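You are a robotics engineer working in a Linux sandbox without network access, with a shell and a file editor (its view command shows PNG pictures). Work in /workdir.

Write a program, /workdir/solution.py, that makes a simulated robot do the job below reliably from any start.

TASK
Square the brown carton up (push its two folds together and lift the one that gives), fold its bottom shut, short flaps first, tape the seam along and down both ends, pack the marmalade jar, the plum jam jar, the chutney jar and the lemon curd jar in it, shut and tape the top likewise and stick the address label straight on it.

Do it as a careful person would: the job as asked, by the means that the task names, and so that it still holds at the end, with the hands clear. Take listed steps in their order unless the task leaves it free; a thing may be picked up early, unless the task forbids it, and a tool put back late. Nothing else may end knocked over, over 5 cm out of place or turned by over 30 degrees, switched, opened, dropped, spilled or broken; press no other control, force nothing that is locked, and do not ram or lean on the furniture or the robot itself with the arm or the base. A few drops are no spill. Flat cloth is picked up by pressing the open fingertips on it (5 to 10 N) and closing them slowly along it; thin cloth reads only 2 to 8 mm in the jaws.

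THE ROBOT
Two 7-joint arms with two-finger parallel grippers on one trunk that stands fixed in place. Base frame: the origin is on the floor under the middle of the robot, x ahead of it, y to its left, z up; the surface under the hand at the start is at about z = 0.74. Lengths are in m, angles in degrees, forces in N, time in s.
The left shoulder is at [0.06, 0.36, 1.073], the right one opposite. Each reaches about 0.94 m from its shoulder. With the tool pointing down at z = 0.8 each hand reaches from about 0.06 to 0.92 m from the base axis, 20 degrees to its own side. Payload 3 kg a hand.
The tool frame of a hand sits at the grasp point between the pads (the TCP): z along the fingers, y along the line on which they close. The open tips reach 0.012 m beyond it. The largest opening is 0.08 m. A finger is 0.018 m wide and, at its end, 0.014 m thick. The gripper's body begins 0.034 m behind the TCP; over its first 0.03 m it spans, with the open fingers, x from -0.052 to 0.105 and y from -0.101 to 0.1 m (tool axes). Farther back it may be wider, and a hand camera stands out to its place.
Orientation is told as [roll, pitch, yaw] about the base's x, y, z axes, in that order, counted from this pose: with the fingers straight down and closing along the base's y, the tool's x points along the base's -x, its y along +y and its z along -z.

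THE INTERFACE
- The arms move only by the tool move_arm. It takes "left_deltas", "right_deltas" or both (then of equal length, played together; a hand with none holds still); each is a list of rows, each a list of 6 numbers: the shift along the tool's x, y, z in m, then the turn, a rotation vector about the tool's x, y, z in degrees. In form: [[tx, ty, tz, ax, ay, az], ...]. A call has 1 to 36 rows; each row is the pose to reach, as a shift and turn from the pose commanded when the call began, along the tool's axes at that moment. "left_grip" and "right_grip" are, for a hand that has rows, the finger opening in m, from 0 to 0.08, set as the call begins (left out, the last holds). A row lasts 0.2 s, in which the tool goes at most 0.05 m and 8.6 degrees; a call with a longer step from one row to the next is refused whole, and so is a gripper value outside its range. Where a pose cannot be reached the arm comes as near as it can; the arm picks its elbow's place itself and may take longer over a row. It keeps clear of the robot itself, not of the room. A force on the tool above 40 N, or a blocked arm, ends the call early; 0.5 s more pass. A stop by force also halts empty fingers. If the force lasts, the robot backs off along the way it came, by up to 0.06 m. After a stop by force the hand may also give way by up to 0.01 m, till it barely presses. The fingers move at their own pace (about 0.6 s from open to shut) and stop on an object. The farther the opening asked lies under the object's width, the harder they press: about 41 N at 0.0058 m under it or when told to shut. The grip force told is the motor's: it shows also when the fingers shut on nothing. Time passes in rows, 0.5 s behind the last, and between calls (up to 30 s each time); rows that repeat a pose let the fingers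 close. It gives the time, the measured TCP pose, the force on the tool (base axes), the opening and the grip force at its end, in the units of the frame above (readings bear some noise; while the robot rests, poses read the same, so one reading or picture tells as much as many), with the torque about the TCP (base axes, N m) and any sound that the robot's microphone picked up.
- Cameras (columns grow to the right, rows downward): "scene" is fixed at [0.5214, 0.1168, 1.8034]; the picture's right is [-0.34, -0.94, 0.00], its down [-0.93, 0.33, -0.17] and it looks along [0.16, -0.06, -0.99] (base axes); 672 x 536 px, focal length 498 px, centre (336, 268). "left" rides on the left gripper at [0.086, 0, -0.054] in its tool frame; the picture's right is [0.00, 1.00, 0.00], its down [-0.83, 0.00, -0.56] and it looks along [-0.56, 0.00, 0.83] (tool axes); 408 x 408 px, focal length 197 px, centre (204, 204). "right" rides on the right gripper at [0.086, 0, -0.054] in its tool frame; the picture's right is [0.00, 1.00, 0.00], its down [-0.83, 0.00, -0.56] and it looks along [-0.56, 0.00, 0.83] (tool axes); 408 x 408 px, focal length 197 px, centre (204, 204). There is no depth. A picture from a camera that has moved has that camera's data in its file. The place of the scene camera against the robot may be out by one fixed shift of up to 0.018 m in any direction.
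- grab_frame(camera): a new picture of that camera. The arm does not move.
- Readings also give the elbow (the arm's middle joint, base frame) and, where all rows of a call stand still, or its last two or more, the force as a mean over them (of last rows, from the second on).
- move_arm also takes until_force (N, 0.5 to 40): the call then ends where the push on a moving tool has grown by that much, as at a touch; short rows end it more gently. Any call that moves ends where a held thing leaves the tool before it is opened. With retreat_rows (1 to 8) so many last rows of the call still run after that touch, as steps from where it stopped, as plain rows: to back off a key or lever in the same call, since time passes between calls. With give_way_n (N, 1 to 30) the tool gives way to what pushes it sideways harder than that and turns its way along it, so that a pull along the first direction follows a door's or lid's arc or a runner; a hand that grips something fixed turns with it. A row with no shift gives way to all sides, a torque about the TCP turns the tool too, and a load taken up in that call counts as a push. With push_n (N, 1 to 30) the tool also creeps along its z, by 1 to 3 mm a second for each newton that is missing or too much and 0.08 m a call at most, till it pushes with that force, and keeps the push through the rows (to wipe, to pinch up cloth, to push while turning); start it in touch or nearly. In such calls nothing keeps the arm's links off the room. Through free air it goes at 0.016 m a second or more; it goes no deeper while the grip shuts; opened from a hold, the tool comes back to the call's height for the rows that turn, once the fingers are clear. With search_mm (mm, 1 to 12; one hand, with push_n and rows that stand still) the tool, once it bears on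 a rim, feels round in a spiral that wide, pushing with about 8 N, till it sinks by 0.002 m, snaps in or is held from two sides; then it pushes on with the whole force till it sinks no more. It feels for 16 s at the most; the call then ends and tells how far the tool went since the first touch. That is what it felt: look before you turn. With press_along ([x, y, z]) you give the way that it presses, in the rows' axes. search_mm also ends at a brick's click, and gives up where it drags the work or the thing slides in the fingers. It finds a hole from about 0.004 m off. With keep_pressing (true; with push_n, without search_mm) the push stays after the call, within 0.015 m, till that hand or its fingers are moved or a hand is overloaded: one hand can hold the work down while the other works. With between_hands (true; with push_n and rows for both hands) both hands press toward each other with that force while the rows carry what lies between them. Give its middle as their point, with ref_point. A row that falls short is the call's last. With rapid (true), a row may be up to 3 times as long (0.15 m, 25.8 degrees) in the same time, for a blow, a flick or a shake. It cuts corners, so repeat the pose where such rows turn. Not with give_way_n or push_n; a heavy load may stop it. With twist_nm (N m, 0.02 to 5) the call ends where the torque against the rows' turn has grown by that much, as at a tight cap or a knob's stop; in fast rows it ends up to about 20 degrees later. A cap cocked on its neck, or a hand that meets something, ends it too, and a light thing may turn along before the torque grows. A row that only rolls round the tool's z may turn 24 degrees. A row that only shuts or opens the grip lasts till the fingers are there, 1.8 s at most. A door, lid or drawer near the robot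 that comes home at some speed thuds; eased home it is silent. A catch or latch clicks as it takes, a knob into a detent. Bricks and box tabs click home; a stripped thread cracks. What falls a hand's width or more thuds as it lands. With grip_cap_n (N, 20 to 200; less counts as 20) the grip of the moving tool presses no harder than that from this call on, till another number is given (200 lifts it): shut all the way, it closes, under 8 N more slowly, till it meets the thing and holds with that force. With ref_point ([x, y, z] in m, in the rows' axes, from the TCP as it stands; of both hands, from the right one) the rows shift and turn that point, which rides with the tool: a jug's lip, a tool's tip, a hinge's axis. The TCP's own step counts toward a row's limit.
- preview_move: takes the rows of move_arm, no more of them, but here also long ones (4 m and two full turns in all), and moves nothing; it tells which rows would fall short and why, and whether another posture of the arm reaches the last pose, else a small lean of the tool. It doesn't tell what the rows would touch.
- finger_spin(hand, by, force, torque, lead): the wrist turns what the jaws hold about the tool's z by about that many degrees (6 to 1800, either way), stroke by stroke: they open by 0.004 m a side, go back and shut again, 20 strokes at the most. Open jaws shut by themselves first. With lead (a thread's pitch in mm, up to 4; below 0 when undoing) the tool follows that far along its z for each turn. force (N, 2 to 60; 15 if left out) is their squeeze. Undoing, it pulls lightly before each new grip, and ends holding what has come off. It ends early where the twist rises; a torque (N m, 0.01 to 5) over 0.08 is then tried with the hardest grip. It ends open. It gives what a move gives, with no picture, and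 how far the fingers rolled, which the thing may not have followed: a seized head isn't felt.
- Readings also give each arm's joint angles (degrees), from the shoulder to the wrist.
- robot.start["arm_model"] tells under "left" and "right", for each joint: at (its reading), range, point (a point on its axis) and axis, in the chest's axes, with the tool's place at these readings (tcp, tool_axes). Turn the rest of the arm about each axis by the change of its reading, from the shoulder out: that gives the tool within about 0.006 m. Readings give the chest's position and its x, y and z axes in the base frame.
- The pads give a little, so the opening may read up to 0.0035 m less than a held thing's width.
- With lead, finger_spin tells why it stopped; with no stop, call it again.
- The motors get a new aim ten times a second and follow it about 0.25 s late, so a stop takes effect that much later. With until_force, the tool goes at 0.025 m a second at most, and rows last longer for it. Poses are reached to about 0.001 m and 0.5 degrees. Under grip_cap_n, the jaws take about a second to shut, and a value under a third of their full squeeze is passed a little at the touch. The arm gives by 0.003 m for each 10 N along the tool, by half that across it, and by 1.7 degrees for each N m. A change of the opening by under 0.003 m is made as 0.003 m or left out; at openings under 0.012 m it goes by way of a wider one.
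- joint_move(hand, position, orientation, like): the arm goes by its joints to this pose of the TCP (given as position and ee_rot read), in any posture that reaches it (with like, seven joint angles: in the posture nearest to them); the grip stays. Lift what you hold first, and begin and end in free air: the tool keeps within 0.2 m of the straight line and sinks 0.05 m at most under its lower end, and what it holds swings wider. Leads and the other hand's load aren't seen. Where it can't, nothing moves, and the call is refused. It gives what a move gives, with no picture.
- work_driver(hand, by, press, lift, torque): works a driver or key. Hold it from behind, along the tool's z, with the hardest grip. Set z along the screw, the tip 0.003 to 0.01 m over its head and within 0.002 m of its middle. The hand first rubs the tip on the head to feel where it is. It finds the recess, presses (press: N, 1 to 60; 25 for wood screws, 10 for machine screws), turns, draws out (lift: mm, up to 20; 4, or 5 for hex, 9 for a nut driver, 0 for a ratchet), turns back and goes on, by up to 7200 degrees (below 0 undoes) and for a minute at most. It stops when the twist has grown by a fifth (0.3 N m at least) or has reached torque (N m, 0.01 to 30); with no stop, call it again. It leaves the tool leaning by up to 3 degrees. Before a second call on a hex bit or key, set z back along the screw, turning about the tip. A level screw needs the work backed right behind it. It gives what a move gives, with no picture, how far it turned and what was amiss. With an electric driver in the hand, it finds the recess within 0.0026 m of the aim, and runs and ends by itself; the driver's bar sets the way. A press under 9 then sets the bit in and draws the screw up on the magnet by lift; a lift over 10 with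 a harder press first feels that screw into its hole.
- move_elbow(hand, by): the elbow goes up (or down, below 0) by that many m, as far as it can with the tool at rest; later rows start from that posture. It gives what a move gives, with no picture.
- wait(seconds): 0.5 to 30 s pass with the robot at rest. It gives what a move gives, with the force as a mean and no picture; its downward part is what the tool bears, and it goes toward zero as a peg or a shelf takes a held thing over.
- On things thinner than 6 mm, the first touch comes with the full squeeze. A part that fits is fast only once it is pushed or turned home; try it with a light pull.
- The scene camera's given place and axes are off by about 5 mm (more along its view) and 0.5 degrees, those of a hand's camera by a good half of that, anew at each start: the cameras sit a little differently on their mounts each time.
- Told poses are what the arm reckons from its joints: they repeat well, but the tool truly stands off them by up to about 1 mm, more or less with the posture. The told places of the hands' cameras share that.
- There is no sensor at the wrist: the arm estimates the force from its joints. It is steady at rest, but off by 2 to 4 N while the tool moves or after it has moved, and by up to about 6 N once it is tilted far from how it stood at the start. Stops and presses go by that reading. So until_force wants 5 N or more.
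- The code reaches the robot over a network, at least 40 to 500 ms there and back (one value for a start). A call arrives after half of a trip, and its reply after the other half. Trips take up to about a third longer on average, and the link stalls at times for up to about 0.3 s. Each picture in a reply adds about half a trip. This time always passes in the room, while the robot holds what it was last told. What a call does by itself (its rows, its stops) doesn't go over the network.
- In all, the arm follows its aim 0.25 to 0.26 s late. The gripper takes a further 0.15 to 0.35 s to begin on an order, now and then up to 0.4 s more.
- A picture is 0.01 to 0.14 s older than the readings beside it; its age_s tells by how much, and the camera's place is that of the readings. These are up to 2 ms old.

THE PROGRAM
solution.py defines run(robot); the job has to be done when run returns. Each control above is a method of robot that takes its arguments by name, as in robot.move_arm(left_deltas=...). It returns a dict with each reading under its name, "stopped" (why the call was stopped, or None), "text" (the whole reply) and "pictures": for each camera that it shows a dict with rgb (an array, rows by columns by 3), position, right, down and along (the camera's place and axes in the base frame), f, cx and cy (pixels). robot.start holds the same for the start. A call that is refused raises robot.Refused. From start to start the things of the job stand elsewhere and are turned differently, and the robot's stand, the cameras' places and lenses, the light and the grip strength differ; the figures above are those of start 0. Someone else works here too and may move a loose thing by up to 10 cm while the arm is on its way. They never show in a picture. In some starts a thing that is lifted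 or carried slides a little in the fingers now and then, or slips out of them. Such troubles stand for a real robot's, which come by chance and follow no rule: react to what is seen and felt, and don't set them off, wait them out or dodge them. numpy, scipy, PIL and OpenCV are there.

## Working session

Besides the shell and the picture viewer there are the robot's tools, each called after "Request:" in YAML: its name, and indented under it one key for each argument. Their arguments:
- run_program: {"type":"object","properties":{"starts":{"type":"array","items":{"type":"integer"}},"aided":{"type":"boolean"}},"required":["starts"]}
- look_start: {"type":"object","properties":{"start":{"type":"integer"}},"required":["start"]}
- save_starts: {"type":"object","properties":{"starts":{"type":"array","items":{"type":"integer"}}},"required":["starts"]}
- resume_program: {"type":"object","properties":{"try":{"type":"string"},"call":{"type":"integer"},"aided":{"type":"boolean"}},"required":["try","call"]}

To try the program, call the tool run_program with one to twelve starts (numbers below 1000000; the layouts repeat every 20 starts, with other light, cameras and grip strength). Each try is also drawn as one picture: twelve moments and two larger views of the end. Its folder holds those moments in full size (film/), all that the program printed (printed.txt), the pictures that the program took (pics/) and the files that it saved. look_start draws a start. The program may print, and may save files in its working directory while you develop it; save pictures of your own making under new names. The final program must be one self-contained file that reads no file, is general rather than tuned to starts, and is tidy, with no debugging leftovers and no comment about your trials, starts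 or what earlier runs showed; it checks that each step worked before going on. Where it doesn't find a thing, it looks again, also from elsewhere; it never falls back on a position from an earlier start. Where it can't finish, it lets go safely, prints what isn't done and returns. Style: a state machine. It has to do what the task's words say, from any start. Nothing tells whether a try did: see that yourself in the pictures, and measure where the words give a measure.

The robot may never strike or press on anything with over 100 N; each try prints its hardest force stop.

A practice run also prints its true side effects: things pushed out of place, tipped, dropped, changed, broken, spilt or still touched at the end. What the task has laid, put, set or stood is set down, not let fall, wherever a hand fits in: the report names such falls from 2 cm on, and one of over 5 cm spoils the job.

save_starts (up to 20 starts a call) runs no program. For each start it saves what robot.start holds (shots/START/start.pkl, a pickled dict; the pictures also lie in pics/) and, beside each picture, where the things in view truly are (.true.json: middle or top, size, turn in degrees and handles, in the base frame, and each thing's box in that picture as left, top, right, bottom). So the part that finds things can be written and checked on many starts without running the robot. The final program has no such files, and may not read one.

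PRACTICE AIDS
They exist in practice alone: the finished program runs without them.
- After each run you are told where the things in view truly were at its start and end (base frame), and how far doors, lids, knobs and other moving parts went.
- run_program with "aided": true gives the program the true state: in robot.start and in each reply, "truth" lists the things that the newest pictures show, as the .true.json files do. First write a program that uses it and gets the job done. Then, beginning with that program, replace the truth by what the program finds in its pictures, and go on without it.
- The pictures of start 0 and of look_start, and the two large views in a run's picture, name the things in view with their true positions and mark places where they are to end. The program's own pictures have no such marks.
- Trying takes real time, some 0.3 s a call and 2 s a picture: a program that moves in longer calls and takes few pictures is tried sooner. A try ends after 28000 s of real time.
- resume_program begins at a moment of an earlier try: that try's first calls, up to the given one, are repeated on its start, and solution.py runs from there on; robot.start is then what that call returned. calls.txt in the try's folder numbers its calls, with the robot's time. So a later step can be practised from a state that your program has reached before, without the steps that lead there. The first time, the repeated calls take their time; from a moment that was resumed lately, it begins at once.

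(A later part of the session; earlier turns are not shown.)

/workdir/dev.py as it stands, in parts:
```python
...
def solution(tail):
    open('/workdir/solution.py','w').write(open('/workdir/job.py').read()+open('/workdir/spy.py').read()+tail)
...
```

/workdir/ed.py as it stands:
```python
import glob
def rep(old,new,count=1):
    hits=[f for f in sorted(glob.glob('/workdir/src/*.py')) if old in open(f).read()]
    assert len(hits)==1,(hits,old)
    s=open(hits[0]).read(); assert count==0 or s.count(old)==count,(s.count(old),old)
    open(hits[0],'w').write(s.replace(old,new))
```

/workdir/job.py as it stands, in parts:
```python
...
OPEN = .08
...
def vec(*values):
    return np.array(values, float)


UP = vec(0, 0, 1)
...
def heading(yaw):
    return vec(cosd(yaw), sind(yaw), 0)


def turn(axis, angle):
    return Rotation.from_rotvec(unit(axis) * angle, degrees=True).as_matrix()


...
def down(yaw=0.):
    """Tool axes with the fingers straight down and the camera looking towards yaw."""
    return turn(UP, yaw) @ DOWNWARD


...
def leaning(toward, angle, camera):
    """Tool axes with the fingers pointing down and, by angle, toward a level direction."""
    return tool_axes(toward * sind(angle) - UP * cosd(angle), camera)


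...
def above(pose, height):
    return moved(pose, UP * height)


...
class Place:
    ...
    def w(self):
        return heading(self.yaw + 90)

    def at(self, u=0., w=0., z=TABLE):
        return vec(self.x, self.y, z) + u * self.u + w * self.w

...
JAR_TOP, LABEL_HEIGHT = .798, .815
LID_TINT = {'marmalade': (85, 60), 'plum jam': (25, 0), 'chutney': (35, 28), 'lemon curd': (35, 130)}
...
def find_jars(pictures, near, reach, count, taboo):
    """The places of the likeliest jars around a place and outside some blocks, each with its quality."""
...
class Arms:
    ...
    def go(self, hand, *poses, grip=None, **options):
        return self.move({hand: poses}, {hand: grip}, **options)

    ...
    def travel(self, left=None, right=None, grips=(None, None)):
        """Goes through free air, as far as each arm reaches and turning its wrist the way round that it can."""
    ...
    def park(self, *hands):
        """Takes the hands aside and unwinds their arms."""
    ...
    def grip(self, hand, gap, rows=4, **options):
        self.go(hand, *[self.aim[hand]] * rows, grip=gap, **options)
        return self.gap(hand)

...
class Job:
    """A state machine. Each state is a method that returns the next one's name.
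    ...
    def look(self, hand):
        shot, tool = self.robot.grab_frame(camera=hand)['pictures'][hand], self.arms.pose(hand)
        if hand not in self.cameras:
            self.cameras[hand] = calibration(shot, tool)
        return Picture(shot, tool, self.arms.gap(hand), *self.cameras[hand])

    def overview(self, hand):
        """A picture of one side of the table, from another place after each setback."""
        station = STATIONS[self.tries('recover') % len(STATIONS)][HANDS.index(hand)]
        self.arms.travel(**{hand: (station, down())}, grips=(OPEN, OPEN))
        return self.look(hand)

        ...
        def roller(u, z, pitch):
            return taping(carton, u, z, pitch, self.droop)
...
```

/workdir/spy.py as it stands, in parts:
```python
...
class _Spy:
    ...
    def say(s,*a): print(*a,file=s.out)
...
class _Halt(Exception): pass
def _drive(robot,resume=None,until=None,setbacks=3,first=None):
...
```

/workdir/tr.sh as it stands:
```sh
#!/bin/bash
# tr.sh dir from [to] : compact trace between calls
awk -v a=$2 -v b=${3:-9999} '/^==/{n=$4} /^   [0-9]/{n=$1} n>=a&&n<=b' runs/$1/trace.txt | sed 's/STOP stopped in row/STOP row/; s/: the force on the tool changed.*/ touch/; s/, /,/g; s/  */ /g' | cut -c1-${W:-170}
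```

View /workdir/v/a.png

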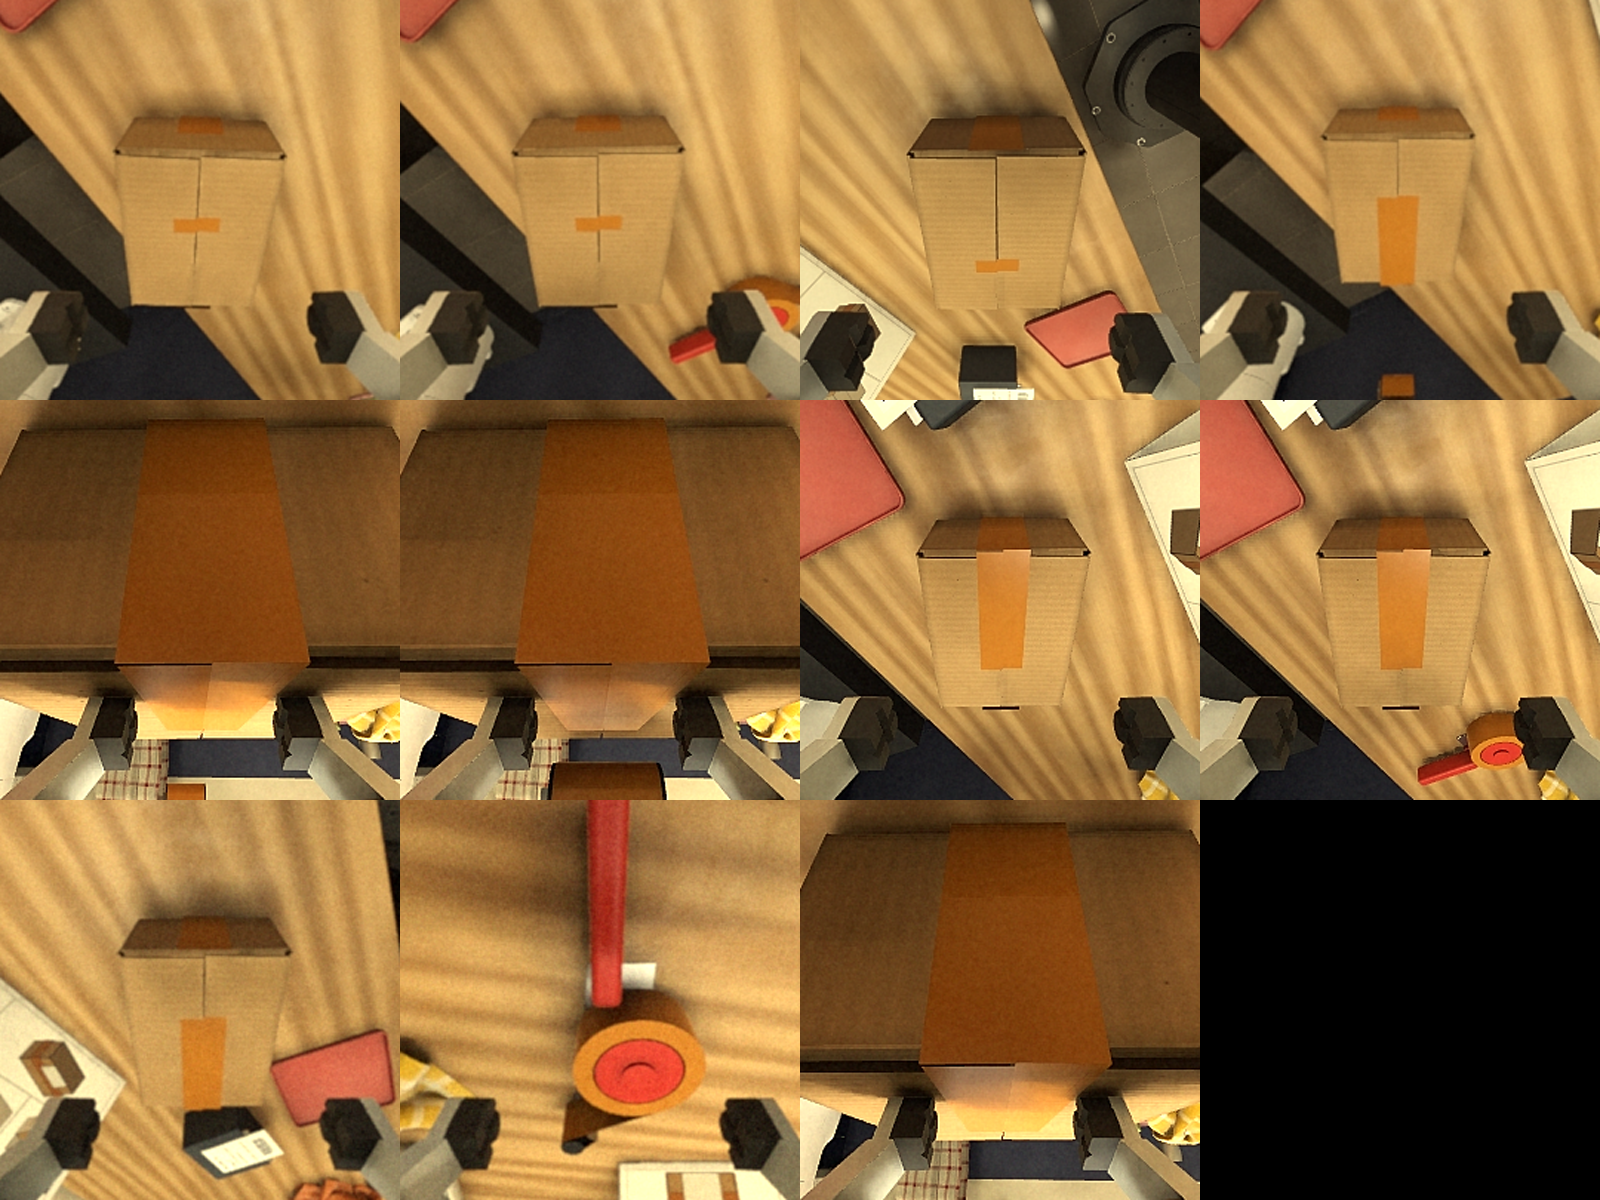

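```bash
cd /workdir && cat > t10.py <<'E'
import glob,re,sys,numpy as np
rows=[]
for f in sorted(sum([glob.glob('runs/%s*/trace.txt'%a) for a in sys.argv[1:]],[])):
    T=open(f).read().split('== ')
    for b in T:
        if not b.startswith('lay_tape'): continue
        L=[l for l in b.split('\n') if re.match(r'   \d+ t\S+ m R',l)]
        st=[i for i,l in enumerate(L) if 'STOP' in l]
        if len(st)<2 or st[1]+1>=len(L): continue
        def g(l):
            m=re.search(r'R \[(.*?)\] F\[(.*?)\]',l); h=re.search(r'heard: (\S+)',l); return np.array(eval(m[1])),np.array(eval(m[2])),h[1] if h else ''
        a,t,s=g(L[st[0]-1]),g(L[st[0]]),g(L[st[0]+1]); b0,w,e=g(L[st[1]-1]),g(L[st[1]]),g(L[st[1]+1])
        rows.append((s[1][2]-a[1][2],'%s %s dz%.0f touchF%.1f endF%.1f %s|%s  wall F%.1f %s|%s'%(f[5:-10],b.split()[2],1000*(a[0][2]-t[0][2]),t[1][2]-a[1][2],s[1][2]-a[1][2],t[2],s[2],np.linalg.norm((e[1]-b0[1])[:2]),w[2],e[2])))
rows.sort(); print(len(rows),np.round(np.percentile([r[0] for r in rows],[0,10,25,50,75,90,100]),1))
for r in rows[:12]+rows[-3:]: print(r[1])
print('snap on top:'); 
for r in rows:
    if 'snap' in r[1].split('wall')[0] or 'rip' not in r[1].split('wall')[0]: print(r[1])
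print('wall',np.round(np.percentile([float(re.search(r'wall F(\S+)',r[1])[1]) for r in rows],[0,10,25,50,75,90,100]),1))
E
python3 t10.py 064 065 067
```

```text
96 [2.2 3.8 4.8 5.6 6.7 7.  8.8]
067_start17 305 dz9 touchF0.2 endF2.2 rip|snap  wall F7.8 rip|rip,
067_start16 295 dz12 touchF-1.2 endF2.3 rip|rip,  wall F7.8 rip|rip,
067_start17 69 dz10 touchF-0.1 endF2.3 rip|rip,  wall F5.1 rip|rip
067_start31 313 dz14 touchF0.6 endF2.7 rip|rip,  wall F7.9 rip|rip,
067_start31 108 dz13 touchF-0.6 endF3.1 rip|rip,  wall F8.5 rip|rip
067_start30 110 dz12 touchF-0.8 endF3.1 rip|rip,  wall F9.2 rip|rip
067_start30 278 dz9 touchF-0.8 endF3.1 rip|rip,  wall F8.9 rip|rip,
064_start12 115 dz11 touchF-2.0 endF3.3 rip|rip,  wall F9.5 rip|rip
065_start19 296 dz13 touchF2.6 endF3.5 rip|rip,  wall F8.8 rip|rip,
065_start9 69 dz11 touchF1.0 endF3.5 rip|rip,  wall F11.0 rip|rip
065_start10 71 dz14 touchF0.3 endF4.0 rip|rip,  wall F12.2 rip|rip
065_start4 301 dz13 touchF0.9 endF4.0 rip|rip,  wall F6.5 rip|rip,
067_start31 79 dz12 touchF1.5 endF7.7 rip|rip,  wall F10.3 rip|rip
065_start14 285 dz12 touchF1.9 endF8.8 rip|rip,  wall F10.7 rip|rip,
067_start31 282 dz13 touchF2.1 endF8.8 rip|rip,  wall F9.2 rip|rip,
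snap on top:
067_start17 305 dz9 touchF0.2 endF2.2 rip|snap  wall F7.8 rip|rip,
wall [ 3.6  6.   7.4  8.5  9.5 10.6 13.3]
```

```bash
cd /workdir && python3 - <<'E'
from ed import rep
rep("roller(0, 0, 55)[0])[2] - .0025","roller(0, 0, 55)[0])[2] - .004")
rep("@ carton.place.u - .0045","@ carton.place.u - .005")
rep("""        if self.loads:
            return 'return_gun'
        if len(carton.tape) == 2:
""","""        elif min(long) > (70 if carton.sealed else 33):
            return 'hold_down'
        if self.loads:
            return 'return_gun'
        if carton.tape:
""")
rep("""        carton = self.carton
        self.stage = max(self.stage, 3 if carton.sealed else 1)
""","""        carton = self.carton
        long, short = carton.flaps[:2], carton.flaps[2:]
        self.stage = max(self.stage, 3 if carton.sealed else 1)
""")
rep("""        long, short = carton.flaps[:2], carton.flaps[2:]
        if max(long) < 15""","""        if max(long) < 15""")
rep("return 'shut_top' if carton.sealed else 'fold_long' if min(long) < 33 else 'hold_down'","return 'shut_top' if carton.sealed else 'fold_long'")
E
W=150 ./tr.sh 067_start20 181 245 | grep -v " m R \| j " | cut -c1-125
```

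```text
== pack call 181 t461
 182 t468.1 m L [0.617,0.233,1.0] F[-0.3,-0.2,0.1] g0.0799 q[30,9,-18,119,4,53,-24] R [0.479,-0.551,1.1] F[0.3,-1.1,-0.1] g0.
 183 t469.6 m L [0.618,0.233,0.91] F[-0.5,-1.0,0.5] g0.0799 q[32,18,-19,122,9,41,-28] 
 . locate (0.6212 0.2386 0.0) q0.42 0.0s
 185 t472.0 m L [0.621,0.237,0.83] F[-0.2,-1.1,0.0] g0.0680 q[28,27,-16,122,14,32,-32] 
 186 t473.4 m L [0.621,0.237,0.795] F[0.4,0.0,0.8] g0.0680 q[27,32,-14,121,16,29,-33] 
 187 t475.4 m L [0.621,0.237,0.794] F[0.9,-1.2,-0.4] g0.0455 q[27,32,-14,121,16,29,-33] 
 188 t477.1 m L [0.62,0.237,0.902] F[-0.7,0.6,0.9] g0.0020 q[30,19,-18,122,9,40,-28] STOP row 5 (left hand): the held thing l
 SETBACK stopped in row 5 (left hand): the held thing left the tool; the commanded pose is now the measured one
== recover call 188 t477
 189 t478.8 m L [0.62,0.237,0.902] F[-0.3,0.9,1.2] g0.0000 q[30,18,-18,122,9,40,-28] 
 193 t484.1 m L [0.62,0.237,0.902] F[-0.6,0.7,1.0] g0.0120 q[30,18,-18,122,9,40,-28] 
 194 t485.7 m L [0.62,0.237,0.932] F[-0.2,-0.4,-0.2] g0.0120 q[30,15,-18,121,7,44,-26] 
 195 t487.6 m L [0.621,0.238,1.06] F[-0.4,-0.1,-0.7] g0.0120 q[30,5,-18,114,2,61,-23] 
 196 t489.6 m L [0.449,0.149,1.1] F[-0.8,-0.5,-0.1] g0.0120 q[37,-20,-8,135,-3,64,31] R [0.48,-0.55,1.1] F[-0.1,0.1,-0.4] g0.
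== inspect call 196 t490
 197 t493.7 m L [0.654,-0.003,1.073] F[-0.6,-0.3,-0.8] g0.0799 q[34,27,-3,81,2,72,-94] R [0.519,-0.2,1.072] F[0.0,0.7,0.4] g0
 . recognise (0.5860 -0.1018 -124.1) standing sealed skew 90 flaps [-66,-60,-69,-63] q0.168
 true {'bottom_c': [0.5875,-0.101,0.746],'bottom': [None,None,90,90],'top_c': [0.588,-0.101,0.843],'yaw': -124.8,'top': [-66,
 . locate (0.5387 -0.0979 -124.1) q0.02 0.0s
 . locate (0.6008 -0.1542 -124.1) q0.02 0.0s
 . locate (0.5710 -0.0432 -124.1) q0.02 0.0s
 . locate (0.6361 -0.1015 -124.1) q0.02 0.0s
== pack call 199 t494
 200 t499.6 m L [0.621,0.238,1.0] F[-0.3,-0.3,-0.2] g0.0799 q[32,9,-20,118,4,53,-25] R [0.48,-0.55,1.1] F[-1.1,0.7,0.5] g0.07
 201 t501.0 m L [0.621,0.239,0.91] F[-0.1,-0.4,1.6] g0.0799 q[32,18,-20,122,9,42,-28] 
 . locate (0.6182 0.2312 0.0) q0.49 0.0s
 203 t503.4 m L [0.618,0.231,0.83] F[-0.1,-1.2,-0.2] g0.0680 q[30,27,-17,122,14,32,-31] 
 204 t504.8 m L [0.618,0.231,0.795] F[-1.4,-1.9,0.4] g0.0680 q[29,32,-15,121,16,29,-32] 
 205 t506.7 m L [0.618,0.231,0.795] F[-0.9,-1.3,0.9] g0.0448 q[29,32,-15,121,16,29,-32] 
 206 t508.7 m L [0.618,0.231,0.955] F[-1.7,0.0,-1.1] g0.0448 q[32,13,-19,121,6,47,-25] 
 207 t511.9 m L [0.535,-0.118,0.862] F[0.0,0.6,-2.2] g0.0447 q[53,37,-9,98,7,46,7] 
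 208 t513.5 m L [0.536,-0.118,0.817] F[0.3,-1.1,0.9] g0.0447 q[52,42,-8,97,8,42,6] 
 209 t515.5 m L [0.535,-0.118,0.809] F[-1.6,-0.1,2.6] g0.0447 q[52,42,-8,97,8,41,6] 
 210 t517.5 m L [0.536,-0.117,0.807] F[-0.7,-0.7,2.4] g0.0557 q[52,42,-8,97,8,41,6] 
 211 t519.1 m L [0.536,-0.118,0.963] F[-1.8,-1.1,-0.7] g0.0557 q[52,28,-8,96,5,56,8] 
== inspect call 211 t519
 212 t522.3 m L [0.653,-0.003,1.073] F[-1.2,-1.2,0.6] g0.0797 q[31,27,0,80,0,73,-93] R [0.519,-0.201,1.073] F[-1.2,-0.4,-1.7]
 . recognise (0.5864 -0.1014 -124.1) standing sealed skew 90 flaps [-67,-69,-68,-70] q0.155
 true {'bottom_c': [0.5875,-0.101,0.746],'bottom': [None,None,90,90],'top_c': [0.588,-0.101,0.843],'yaw': -124.8,'top': [-66,
 . locate (0.5345 -0.1189 -124.1) q0.20 0.0s
 . locate (0.6086 -0.1428 -124.1) q0.02 0.0s
 . locate (0.5906 -0.0570 -124.1) q0.02 0.0s
 . locate (0.6343 -0.1049 -124.1) q0.02 0.0s
== pack call 214 t522
 215 t527.7 m L [0.594,0.155,1.0] F[-0.2,0.2,0.0] g0.0797 q[32,9,-11,119,2,53,-14] R [0.48,-0.55,1.1] F[0.5,0.4,-0.9] g0.0798
 216 t529.1 m L [0.594,0.154,0.91] F[0.1,0.1,0.7] g0.0797 q[35,17,-14,122,6,41,-17] 
 . locate (0.5976 0.1582 0.0) q0.57 0.0s
 218 t531.5 m L [0.597,0.158,0.83] F[-1.0,0.1,0.8] g0.0678 q[32,27,-12,122,10,32,-20] 
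 219 t532.9 m L [0.598,0.158,0.795] F[-0.1,0.2,-0.4] g0.0678 q[31,31,-10,121,11,29,-21] 
 220 t534.9 m L [0.598,0.158,0.795] F[-0.3,-0.1,-0.5] g0.0449 q[31,31,-10,121,11,29,-21] 
 221 t536.8 m L [0.597,0.158,0.955] F[0.0,0.9,-1.6] g0.0449 q[33,13,-13,120,4,47,-16] 
 222 t539.7 m L [0.536,-0.117,0.863] F[0.3,-0.1,-1.2] g0.0449 q[49,36,-5,98,4,46,9] 
 223 t541.3 m L [0.54,-0.12,0.852] F[-0.7,0.0,2.6] g0.0449 q[49,38,-4,97,4,44,9] STOP row 4 (left hand): the force on the too
 SETBACK stopped in row 4 (left hand): the force on the tool passed its limit at 62 N (the readings are from after the stop);
== recover call 223 t541
 224 t543.0 m L [0.54,-0.12,0.852] F[0.2,-1.3,2.2] g0.0449 q[49,38,-4,98,4,44,9] 
 228 t548.8 m L [0.54,-0.12,1.058] F[-0.4,-1.0,-2.8] g0.0449 q[48,23,-4,88,2,68,10] 
 229 t551.4 m L [0.598,0.158,1.064] F[0.1,-0.4,-1.5] g0.0449 q[32,5,-12,113,1,62,-14] 
 230 t553.0 m L [0.598,0.158,0.904] F[-0.6,-0.2,0.4] g0.0449 q[34,18,-13,122,6,41,-18] 
 231 t555.5 m L [0.598,0.158,0.804] F[-0.9,-0.3,-0.6] g0.0449 q[31,30,-10,121,10,30,-21] 
 232 t557.8 m L [0.598,0.158,0.795] F[-1.4,-0.2,0.8] g0.0449 q[31,31,-10,121,10,29,-21] STOP row 7 (left hand) touch
 233 t559.8 m L [0.598,0.158,0.795] F[-1.2,-0.5,0.8] g0.0599 q[31,31,-10,121,10,29,-21] 
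 234 t561.6 m L [0.597,0.159,0.995] F[0.4,-1.5,-0.6] g0.0599 q[33,9,-12,119,2,52,-15] 
 235 t563.8 m L [0.449,0.15,1.1] F[-1.1,-0.4,1.0] g0.0599 q[37,-20,-8,135,-3,64,31] 
 236 t565.0 m L [0.449,0.15,1.1] F[-0.5,0.1,0.7] g0.0599 q[37,-20,-8,135,-3,64,31] R [0.48,-0.55,1.1] F[0.1,0.2,1.2] g0.0798 
== inspect call 236 t565
 237 t569.3 m L [0.653,-0.002,1.032] F[-0.4,0.2,-0.5] g0.0799 q[34,28,-3,85,1,67,-93] R [0.519,-0.201,1.033] F[-0.5,-0.8,-0.4
 . recognise (0.5870 -0.1008 -124.1) standing sealed skew 90 flaps [-65,-68,-67,-70] q0.153
 true {'bottom_c': [0.5875,-0.101,0.746],'bottom': [None,None,90,90],'top_c': [0.588,-0.101,0.843],'yaw': -124.8,'top': [-66,
 . locate (0.5299 -0.1169 -124.1) q0.21 0.0s
 . locate (0.6002 -0.1496 -124.1) q0.02 0.0s
 . locate (0.5726 -0.0508 -124.1) q0.02 0.0s
 . locate (0.6373 -0.1011 -124.1) q0.02 0.0s
== pack call 239 t569
 240 t574.8 m L [0.597,0.158,1.0] F[-0.3,-1.1,0.1] g0.0799 q[38,9,-18,119,4,53,-16] R [0.48,-0.551,1.1] F[0.9,0.2,-0.5] g0.07
 241 t576.2 m L [0.597,0.158,0.909] F[1.2,-0.7,0.0] g0.0799 q[38,18,-18,122,8,42,-19] 
 . locate (0.5956 0.1572 0.0) q0.57 0.0s
 243 t578.6 m L [0.594,0.157,0.83] F[-1.0,-0.5,-0.1] g0.0679 q[36,27,-15,122,13,32,-22] 
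 244 t580.0 m L [0.595,0.157,0.795] F[-1.5,1.1,1.0] g0.0679 q[35,32,-13,121,14,29,-23] 
 245 t582.1 m L [0.595,0.157,0.795] F[-1.4,1.0,0.8] g0.0448 q[34,31,-13,121,14,29,-23] 
```

```bash
cd /workdir; python3 - <<'E'
import glob,re,numpy as np
occ=[];emp=[]
for f in sorted(glob.glob('runs/06[457]*/trace.txt')):
    n=0
    for b in open(f).read().split('== '):
        if b.startswith('pack') and 'SETBACK' not in b: n+=1
        if b.startswith('inspect'):
            q=[float(x) for x in re.findall(r'locate .* q(\S+)',b)]
            if len(q)==4: occ+=[(v,f[5:-10],i) for i,v in enumerate(q[:n])]; emp+=[(v,f[5:-10],i+n) for i,v in enumerate(q[n:])]
print(len(occ),sorted(occ)[:8]); print(len(emp),sorted(emp)[-8:])
E
```

```text
244 [(0.2, '067_start20', 0), (0.21, '067_start20', 0), (0.22, '067_start20', 0), (0.22, '067_start20', 0), (0.24, '067_start20', 0), (0.25, '065_start19', 0), (0.25, '067_start17', 0), (0.25, '067_start23', 0)]
256 [(0.03, '067_start17', 0), (0.03, '067_start17', 3), (0.03, '067_start17', 3), (0.03, '067_start20', 0), (0.03, '067_start30', 2), (0.03, '067_start30', 3), (0.03, '067_start31', 3), (0.04, '065_start14', 3)]
```

```bash
cd /workdir && python3 - <<'E'
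from ed import rep
rep(".01, 0)[1] < .2]",".01, 0)[1] < .1]")
E
cat > x0.py <<'E'
"""experiment from a fresh start, after the survey: x0.py < body"""
import sys
from dev import *
body=''.join('        '+l for l in sys.stdin)
solution('''
def run(robot):
    def experiment(job):
        arms=job.arms; spy=job.robot; say=spy.say
%s
        raise _Halt('experiment')
    Job.experiment=experiment
    real=Job.survey
    def survey(job): real(job); return 'experiment'
    Job.survey=survey
    _drive(robot)
'''%body)
E
python3 x0.py <<'E'
rng=np.random.default_rng(int(job.room.tray.x*1e4))
tray=job.room.tray
arms.park('right')
for k,(name,jar) in enumerate(list(job.room.jars.items())):
    axes=down(-30)
    arms.travel((jar.at(z=.91),axes))
    jar=find_jars([job.look('left')],jar,.02,1,[])[0][0]
    pick=jar.at(z=JAR_TOP-.003),axes
    arms.go('left',above(pick,.035),grip=.068); arms.go('left',pick,step=.015); arms.grip('left',0)
    arms.go('left',above(pick,.12))
    spot=[vec(tray.x-.03,tray.y+.16,.81),vec(tray.x+.08,tray.y+.17,.81),jar.at(z=.83),jar.at(z=.83)][k]
    h=heading(rng.uniform(-130,20))
    arms.go('left',(spot+UP*.08,leaning(h,55,-h if k%2 and 0 else UP)) if 0 else (spot+UP*.08,turn(np.cross(UP,h),-55)@down(math.degrees(math.atan2(h[1],h[0])))))
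    arms.go('left',above(arms.aim['left'],-.08),step=.015)
    arms.grip('left',OPEN)
    arms.go('left',above(arms.aim['left'],.12))
arms.travel((vec(tray.x,tray.y+.08,1.05),down(0)),grips=(OPEN,OPEN))
job.look('left')
for name in LID_TINT:
    t=[t for n,t in spy.T.items() if n.startswith(name)]
    if t:
        c=t[0]['centre']; say(name,t[0])
        arms.travel((vec(c[0],c[1],.91),down(rng.uniform(-120,0)))); T=dict(spy.T); job.look('left'); spy.T={**T,**spy.T}
        T=dict(spy.T)
    spy.T=dict(spy.log[-1]['truth'],**spy.log[5+1]['truth'])
job.overview('left')
E
```

```text
(no output)
```

```bash
cd /workdir && python3 x0.py <<'E'
rng=np.random.default_rng(int(job.room.tray.x*1e4))
tray=job.room.tray
arms.park('right')
for k,(name,jar) in enumerate(sorted(job.room.jars.items(),key=lambda p:-p[1].y)):
    axes=down(0)
    arms.travel((jar.at(z=.91),axes),grips=(OPEN,OPEN))
    jar=find_jars([job.look('left')],jar,.02,1,[])[0][0]
    pick=jar.at(z=JAR_TOP-.003),axes
    arms.go('left',above(pick,.035),grip=.068); arms.go('left',pick,step=.015); arms.grip('left',0)
    arms.go('left',above(pick,.12))
    spot=[vec(tray.x+.1,tray.y+.17,.80),vec(tray.x,tray.y+.17,.80),vec(tray.x+.02,tray.y+.045,.825),jar.at(z=.825)][k]
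    h=heading(rng.uniform(-200,-120) if k<2 else rng.uniform(-140,-110))
    arms.go('left',(spot+UP*.08,leaning(h,60,UP)))
    arms.go('left',above(arms.aim['left'],-.08),step=.015)
    arms.grip('left',OPEN)
    arms.go('left',above(arms.aim['left'],.12))
arms.travel((vec(tray.x,tray.y+.08,1.05),down(0)),grips=(OPEN,OPEN))
job.look('left'); T=dict(spy.T)
for name in LID_TINT:
    t=T.get(name+' jar')
    if t:
        c=t['centre']; say(name,t)
        arms.travel((vec(c[0]+rng.normal()*.02,c[1]+rng.normal()*.02,.91),down(rng.uniform(-120,0)))); job.look('left')
job.overview('left')
E
```

```text
(no output)
```

Request:
run_program:
  starts: [3,25,46,9]
  aided: true

```text
start 3: the program ran to its end; ended at 553 s after 251 calls; force stops 0; side effects: parcel marmalade is still touched; picture: runs/070_start3/film.png
truly, at the start (base frame, m): brown carton middle [0.536, -0.194, 0.742], turned -95.0 degrees; marmalade jar middle [0.429, 0.154, 0.771], turned -98.0 degrees; brown carton inside top [0.491, -0.19, 0.818], turned -95.0 degrees; plum jam jar middle [0.434, 0.073, 0.771], turned -89.0 degrees; chutney jar middle [0.511, 0.159, 0.771], turned -80.0 degrees; lemon curd jar middle [0.516, 0.078, 0.771], turned -71.0 degrees; address label middle [0.663, 0.131, 0.815], turned -120.0 degrees; brown carton left top flap middle [0.623, -0.171, 0.748], turned to 0.0 degrees (shut 90.0, open 0.0); brown carton front top flap middle [0.624, -0.202, 0.742], turned to 0.0 degrees (shut 90.0, open 0.0); brown carton left wall middle [0.538, -0.164, 0.748], turned to 2.0 degrees (shut 90.0, open 0.0); brown carton back top flap middle [0.612, -0.351, 0.751], turned to 0.0 degrees (shut 90.0, open 0.0); brown carton left bottom flap middle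 [0.454, -0.157, 0.748], turned to 0.0 degrees (shut 90.0, open 0.0); brown carton back wall middle [0.523, -0.344, 0.751], turned to 178.0 degrees (shut 90.0, open 0.0); brown carton front bottom flap middle [0.447, -0.187, 0.742], turned to 0.0 degrees (shut 90.0, open 0.0); carton leaflet middle [0.863, -0.251, 0.873], turned -88.0 degrees; brown carton back bottom flap middle [0.435, -0.336, 0.751], turned to 0.0 degrees (shut 90.0, open 0.0)
truly, at the end (base frame, m): brown carton middle [0.397, -0.191, 0.792], turned 60.0 degrees; marmalade jar middle [0.508, 0.289, 0.763], turned -43.0 degrees; brown carton inside top [0.464, -0.23, 0.748], turned 60.0 degrees; plum jam jar middle [0.44, 0.053, 0.771], turned -109.0 degrees; chutney jar middle [0.565, 0.263, 0.764], turned -95.0 degrees; lemon curd jar middle [0.491, 0.161, 0.768], turned -35.0 degrees; address label middle [0.663, 0.131, 0.815], turned -120.0 degrees; red tray middle [0.472, 0.115, 0.746], turned -86.0 degrees; orange t-shirt middle [0.559, 0.514, 0.772], its own corners (two of the hem, then the upper outer ends) [[0.471, 0.506, 0.742], [0.544, 0.519, 0.741], [0.604, 0.416, 0.741], [0.5, 0.59, 0.741]], the middle of its top edge [0.646, 0.491, 0.742], 21% lying open; label feeder middle [0.686, 0.118, 0.777], turned -120.0 degrees; brown carton left top flap middle [0.396, -0.351, 0.853], turned to -68.8 degrees (shut 90.0, open 0.0); red tape gun middle [0.555, -0.564, 0.769], turned 9.0 degrees; brown carton back top flap middle [0.564, -0.279, 0.859], turned to -64.8 degrees (shut 90.0, open 0.0); brown carton left wall middle [0.413, -0.319, 0.792], turned to 87.4 degrees (shut 90.0, open 0.0); brown carton right top flap middle [0.535, -0.102, 0.853], turned to -68.4 degrees (shut 90.0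, open 0.0); brown carton right wall middle [0.519, -0.134, 0.792], turned to 87.4 degrees (shut 90.0, open 0.0)
truly, parts that move: brown carton left top flap turns from 90 (shut) to 0 (open) degrees: 0 at the start, -132.2 to 0 on the way, -68.8 at the end; brown carton front top flap turns from 90 (shut) to 0 (open) degrees: 0 at the start, -131.5 to 1.5 on the way, -67.4 at the end; brown carton left wall turns from 90 (shut) to 0 (open) degrees: 2 at the start, 2 to 102.8 on the way, 87.4 at the end; brown carton back top flap turns from 90 (shut) to 0 (open) degrees: 0 at the start, -126.7 to 5.5 on the way, -64.8 at the end; brown carton left bottom flap turns from 90 (shut) to 0 (open) degrees: 0 at the start, 0 to 155.8 on the way, 89.9 at the end; brown carton back wall turns from 90 (shut) to 0 (open) degrees: 178 at the start, 77.2 to 178 on the way, 92.6 at the end; brown carton front bottom flap turns from 90 (shut) to 0 (open) degrees: 0 at the start, -0.8 to 90.4 on the way, 90.2 at the end; brown carton back bottom flap turns from 90 (shut) to 0 (open) degrees: 0 at the start, -15.6 to 90.3 on the way, 90.3 at the end
experiment: stopped in row 3 (left hand): the held thing left the tool; the commanded pose is now the measured one
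pack: the jar is not between the fingers
pack: the jar is not between the fingers
pack: the jar is not between the fingers
halted at recover call 251
survey experiment recover shove square stand fold_short fold_long hold_down take_gun lay_tape turn_round hold_down lay_tape return_gun tumble stand spread_long spread_short pack recover pack recover pack recover

start 25: the program ran to its end; ended at 565 s after 267 calls; force stops 0; side effects: parcel plum is still touched; plum jam jar was let fall 3 cm into its place; picture: runs/070_start25/film.png
truly, at the start (base frame, m): brown carton middle [0.498, -0.186, 0.742], turned -77.0 degrees; marmalade jar middle [0.457, 0.147, 0.771], turned -103.0 degrees; brown carton inside top [0.454, -0.195, 0.818], turned -77.0 degrees; plum jam jar middle [0.456, 0.065, 0.771], turned -94.0 degrees; chutney jar middle [0.539, 0.145, 0.771], turned -85.0 degrees; lemon curd jar middle [0.538, 0.063, 0.771], turned -76.0 degrees; address label middle [0.644, 0.119, 0.815], turned -87.0 degrees; red tray middle [0.498, 0.105, 0.746], turned -91.0 degrees; brown carton front top flap middle [0.584, -0.166, 0.742], turned to 0.0 degrees (shut 90.0, open 0.0); brown carton left top flap middle [0.574, -0.137, 0.748], turned to 0.0 degrees (shut 90.0, open 0.0); brown carton back top flap middle [0.618, -0.312, 0.751], turned to 0.0 degrees (shut 90.0, open 0.0); label feeder middle [0.67, 0.12, 0.777], turned -87.0 degrees; carton leaflet middle [0.861, -0.288, 0.873], turned -82.0 degrees; brown carton right top flap middle [0.62, -0.342, 0.744], turned to -0.0 degrees (shut 90.0, open 0.0); brown carton left wall middle [0.491, -0.156, 0.748], turned to 2.0 degrees (shut 90.0, open 0.0); brown carton back wall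 middle [0.531, -0.332, 0.751], turned to 178.0 degrees (shut 90.0, open 0.0)
truly, at the end (base frame, m): brown carton middle [0.403, -0.188, 0.792], turned 60.0 degrees; marmalade jar middle [0.595, 0.273, 0.764], turned -77.0 degrees; brown carton inside top [0.469, -0.227, 0.748], turned 60.0 degrees; plum jam jar middle [0.518, 0.161, 0.768], turned -29.0 degrees; chutney jar middle [0.5, 0.263, 0.764], turned -60.0 degrees; lemon curd jar middle [0.538, 0.061, 0.768], turned -35.0 degrees; address label middle [0.644, 0.119, 0.815], turned -87.0 degrees; red tray middle [0.498, 0.105, 0.746], turned -91.0 degrees; label feeder middle [0.67, 0.12, 0.777], turned -87.0 degrees; brown carton right top flap middle [0.541, -0.101, 0.854], turned to -67.0 degrees (shut 90.0, open 0.0); brown carton right wall middle [0.525, -0.132, 0.792], turned to 87.4 degrees (shut 90.0, open 0.0); brown carton left top flap middle [0.401, -0.348, 0.853], turned to -68.1 degrees (shut 90.0, open 0.0); brown carton right bottom flap middle [0.507, -0.166, 0.746], turned to 89.9 degrees (shut 90.0, open 0.0); red tape gun middle [0.542, -0.527, 0.769], turned 3.0 degrees; orange t-shirt middle [0.558, 0.514, 0.772], its own corners (two of the hem, then the upper outer ends) [[0.471, 0.507, 0.742], [0.544, 0.519, 0.741], [0.604, 0.416, 0.741], [0.5, 0.59, 0.741]], the middle of its top edge [0.646, 0.491, 0.742], 21% lying open; brown carton front top flap middle [0.373, -0.171, 0.858], turned to -66.9 degrees (shut 90.0, open 0.0)
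truly, parts that move: brown carton front top flap turns from 90 (shut) to 0 (open) degrees: 0 at the start, -131.8 to 4.4 on the way, -66.9 at the end; brown carton left top flap turns from 90 (shut) to 0 (open) degrees: 0 at the start, -132.9 to 0 on the way, -68.1 at the end; brown carton back top flap turns from 90 (shut) to 0 (open) degrees: 0 at the start, -128.6 to 7.3 on the way, -65.1 at the end; brown carton right top flap turns from 90 (shut) to 0 (open) degrees: -0 at the start, -130.6 to 1.4 on the way, -67 at the end; brown carton left wall turns from 90 (shut) to 0 (open) degrees: 2 at the start, 2 to 103.6 on the way, 87.4 at the end; brown carton back wall turns from 90 (shut) to 0 (open) degrees: 178 at the start, 76.4 to 178 on the way, 92.6 at the end; brown carton right wall turns from 90 (shut) to 0 (open) degrees: 2 at the start, 2 to 103.6 on the way, 87.4 at the end; brown carton left bottom flap turns from 90 (shut) to 0 (open) degrees: 0 at the start, 0 to 155.4 on the way, 89.9 at the end
experiment: the left hand cannot reach [0.54 0.06 0.82]
take_gun: stopped in row 5 (right hand): the held thing left the tool; the commanded pose is now the measured one
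pack: the jar is not between the fingers
pack: the jar is not between the fingers
halted at recover call 267
survey experiment recover shove square stand fold_short fold_long hold_down take_gun recover hold_down take_gun lay_tape turn_round hold_down lay_tape return_gun shove tumble stand spread_long spread_short pack recover pack recover

start 46: the program ran to its end; ended at 96 s after 57 calls; force stops 0; side effects: plum jam jar was let fall 3 cm into its place; lemon curd jar was let fall 4 cm into its place; picture: runs/070_start46/film.png
truly, at the start (base frame, m): brown carton middle [0.415, -0.14, 0.742], turned -90.0 degrees; marmalade jar middle [0.324, 0.146, 0.771], turned -102.0 degrees; brown carton inside top [0.37, -0.14, 0.818], turned -90.0 degrees; plum jam jar middle [0.324, 0.064, 0.771], turned -93.0 degrees; chutney jar middle [0.406, 0.146, 0.771], turned -84.0 degrees; lemon curd jar middle [0.406, 0.064, 0.771], turned -75.0 degrees; address label middle [0.539, 0.115, 0.815], turned -90.0 degrees; carton leaflet middle [0.76, -0.215, 0.873], turned -90.0 degrees; brown carton back top flap middle [0.504, -0.29, 0.751], turned to 0.0 degrees (shut 90.0, open 0.0); label feeder middle [0.565, 0.115, 0.777], turned -90.0 degrees; brown carton front top flap middle [0.504, -0.14, 0.742], turned to 0.0 degrees (shut 90.0, open 0.0); brown carton left top flap middle [0.5, -0.11, 0.748], turned to 0.0 degrees (shut 90.0, open 0.0); red tray middle [0.365, 0.105, 0.746], turned -90.0 degrees; brown carton back wall middle [0.415, -0.29, 0.751], turned to 178.0 degrees (shut 90.0, open 0.0); brown carton left wall middle [0.415, -0.11, 0.748], turned to 2.0 degrees (shut 90.0, open 0.0); orange t-shirt middle [0.459, 0.514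, 0.772], its own corners (two of the hem, then the upper outer ends) [[0.371, 0.506, 0.742], [0.444, 0.519, 0.741], [0.504, 0.416, 0.741], [0.4, 0.59, 0.741]], the middle of its top edge [0.546, 0.491, 0.742], 21% lying open
truly, at the end (base frame, m): brown carton middle [0.415, -0.14, 0.742], turned -90.0 degrees; marmalade jar middle [0.461, 0.272, 0.764], turned -68.0 degrees; brown carton inside top [0.37, -0.14, 0.818], turned -90.0 degrees; plum jam jar middle [0.386, 0.154, 0.768], turned -32.0 degrees; chutney jar middle [0.372, 0.264, 0.764], turned -46.0 degrees; lemon curd jar middle [0.404, 0.066, 0.768], turned -42.0 degrees; address label middle [0.539, 0.115, 0.815], turned -90.0 degrees; red tape gun middle [0.44, -0.535, 0.769], turned 10.0 degrees; yellow tea towel middle [0.588, -0.787, 0.768], its own corners [[0.585, -0.83, 0.741], [0.556, -0.908, 0.741], [0.638, -0.792, 0.741], [0.634, -0.653, 0.741]], 19% lying open; brown carton right top flap middle [0.5, -0.32, 0.744], turned to -0.0 degrees (shut 90.0, open 0.0); brown carton right wall middle [0.415, -0.32, 0.744], turned to 2.0 degrees (shut 90.0, open 0.0); brown carton back top flap middle [0.504, -0.29, 0.751], turned to 0.0 degrees (shut 90.0, open 0.0); brown carton back wall middle [0.415, -0.29, 0.751], turned to 178.0 degrees (shut 90.0, open 0.0); brown carton right bottom flap middle [0.33, -0.32, 0.744], turned to -0.0 degrees (shut 90.0, open 0.0)
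truly, parts that move: brown carton back top flap turns from 90 (shut) to 0 (open) degrees: 0 at the start, 0 to 0 on the way, 0 at the end; brown carton front top flap turns from 90 (shut) to 0 (open) degrees: 0 at the start, 0 to 0 on the way, 0 at the end; brown carton left top flap turns from 90 (shut) to 0 (open) degrees: 0 at the start, 0 to 0 on the way, 0 at the end; brown carton back wall turns from 90 (shut) to 0 (open) degrees: 178 at the start, 178 to 178 on the way, 178 at the end; brown carton left wall turns from 90 (shut) to 0 (open) degrees: 2 at the start, 2 to 2 on the way, 2 at the end; brown carton back bottom flap turns from 90 (shut) to 0 (open) degrees: 0 at the start, 0 to 0 on the way, 0 at the end; brown carton left bottom flap turns from 90 (shut) to 0 (open) degrees: 0 at the start, 0 to 0 on the way, 0 at the end; brown carton front bottom flap turns from 90 (shut) to 0 (open) degrees: 0 at the start, 0 to 0 on the way, 0 at the end
halted at experiment call 57
survey experiment

start 9: the program ran to its end; ended at 108 s after 57 calls; force stops 0; side effects: plum jam jar was let fall 4 cm into its place; lemon curd jar was let fall 4 cm into its place; picture: runs/070_start9/film.png
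truly, at the start (base frame, m): brown carton middle [0.44, -0.142, 0.742], turned -98.0 degrees; marmalade jar middle [0.332, 0.148, 0.771], turned -110.0 degrees; brown carton inside top [0.396, -0.136, 0.818], turned -98.0 degrees; plum jam jar middle [0.32, 0.067, 0.771], turned -101.0 degrees; chutney jar middle [0.413, 0.137, 0.771], turned -92.0 degrees; lemon curd jar middle [0.401, 0.055, 0.771], turned -83.0 degrees; address label middle [0.528, 0.059, 0.815], turned -86.0 degrees; brown carton left top flap middle [0.528, -0.124, 0.748], turned to 0.0 degrees (shut 90.0, open 0.0); brown carton front top flap middle [0.528, -0.155, 0.742], turned to 0.0 degrees (shut 90.0, open 0.0); carton leaflet middle [0.795, -0.147, 0.873], turned -87.0 degrees; label feeder middle [0.554, 0.06, 0.777], turned -86.0 degrees; brown carton back top flap middle [0.507, -0.303, 0.751], turned to 0.0 degrees (shut 90.0, open 0.0); brown carton left wall middle [0.444, -0.113, 0.748], turned to 2.0 degrees (shut 90.0, open 0.0); brown carton back wall middle [0.419, -0.291, 0.751], turned to 178.0 degrees (shut 90.0, open 0.0); brown carton left bottom flap middle [0.36, -0.101, 0.748], turned to 0.0 degrees (shut 90.0, open 0.0); brown carton front bottom flap middle [0.352, -0.13, 0.742], turned to 0.0 degrees (shut 90.0, open 0.0)
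truly, at the end (base frame, m): brown carton middle [0.44, -0.142, 0.742], turned -98.0 degrees; marmalade jar middle [0.468, 0.264, 0.764], turned -52.0 degrees; brown carton inside top [0.396, -0.136, 0.818], turned -98.0 degrees; plum jam jar middle [0.39, 0.148, 0.768], turned -22.0 degrees; chutney jar middle [0.363, 0.269, 0.764], turned -33.0 degrees; lemon curd jar middle [0.401, 0.058, 0.768], turned -30.0 degrees; address label middle [0.528, 0.059, 0.815], turned -86.0 degrees; red tape gun middle [0.438, -0.577, 0.769], turned 8.0 degrees; brown carton right top flap middle [0.499, -0.332, 0.744], turned to -0.0 degrees (shut 90.0, open 0.0); yellow tea towel middle [0.588, -0.787, 0.768], its own corners [[0.585, -0.83, 0.741], [0.556, -0.908, 0.741], [0.638, -0.792, 0.741], [0.634, -0.652, 0.741]], 19% lying open; brown carton right wall middle [0.415, -0.321, 0.744], turned to 2.0 degrees (shut 90.0, open 0.0); brown carton back top flap middle [0.507, -0.303, 0.751], turned to 0.0 degrees (shut 90.0, open 0.0); brown carton back wall middle [0.419, -0.291, 0.751], turned to 178.0 degrees (shut 90.0, open 0.0)
truly, parts that move: brown carton left top flap turns from 90 (shut) to 0 (open) degrees: 0 at the start, 0 to 0 on the way, 0 at the end; brown carton front top flap turns from 90 (shut) to 0 (open) degrees: 0 at the start, 0 to 0 on the way, 0 at the end; brown carton back top flap turns from 90 (shut) to 0 (open) degrees: 0 at the start, 0 to 0 on the way, 0 at the end; brown carton left wall turns from 90 (shut) to 0 (open) degrees: 2 at the start, 2 to 2 on the way, 2 at the end; brown carton back wall turns from 90 (shut) to 0 (open) degrees: 178 at the start, 178 to 178 on the way, 178 at the end; brown carton left bottom flap turns from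 90 (shut) to 0 (open) degrees: 0 at the start, 0 to 0 on the way, 0 at the end; brown carton front bottom flap turns from 90 (shut) to 0 (open) degrees: 0 at the start, 0 to 0 on the way, 0 at the end; brown carton back bottom flap turns from 90 (shut) to 0 (open) degrees: 0 at the start, 0 to 0 on the way, 0 at the end
halted at experiment call 57
survey experiment
```

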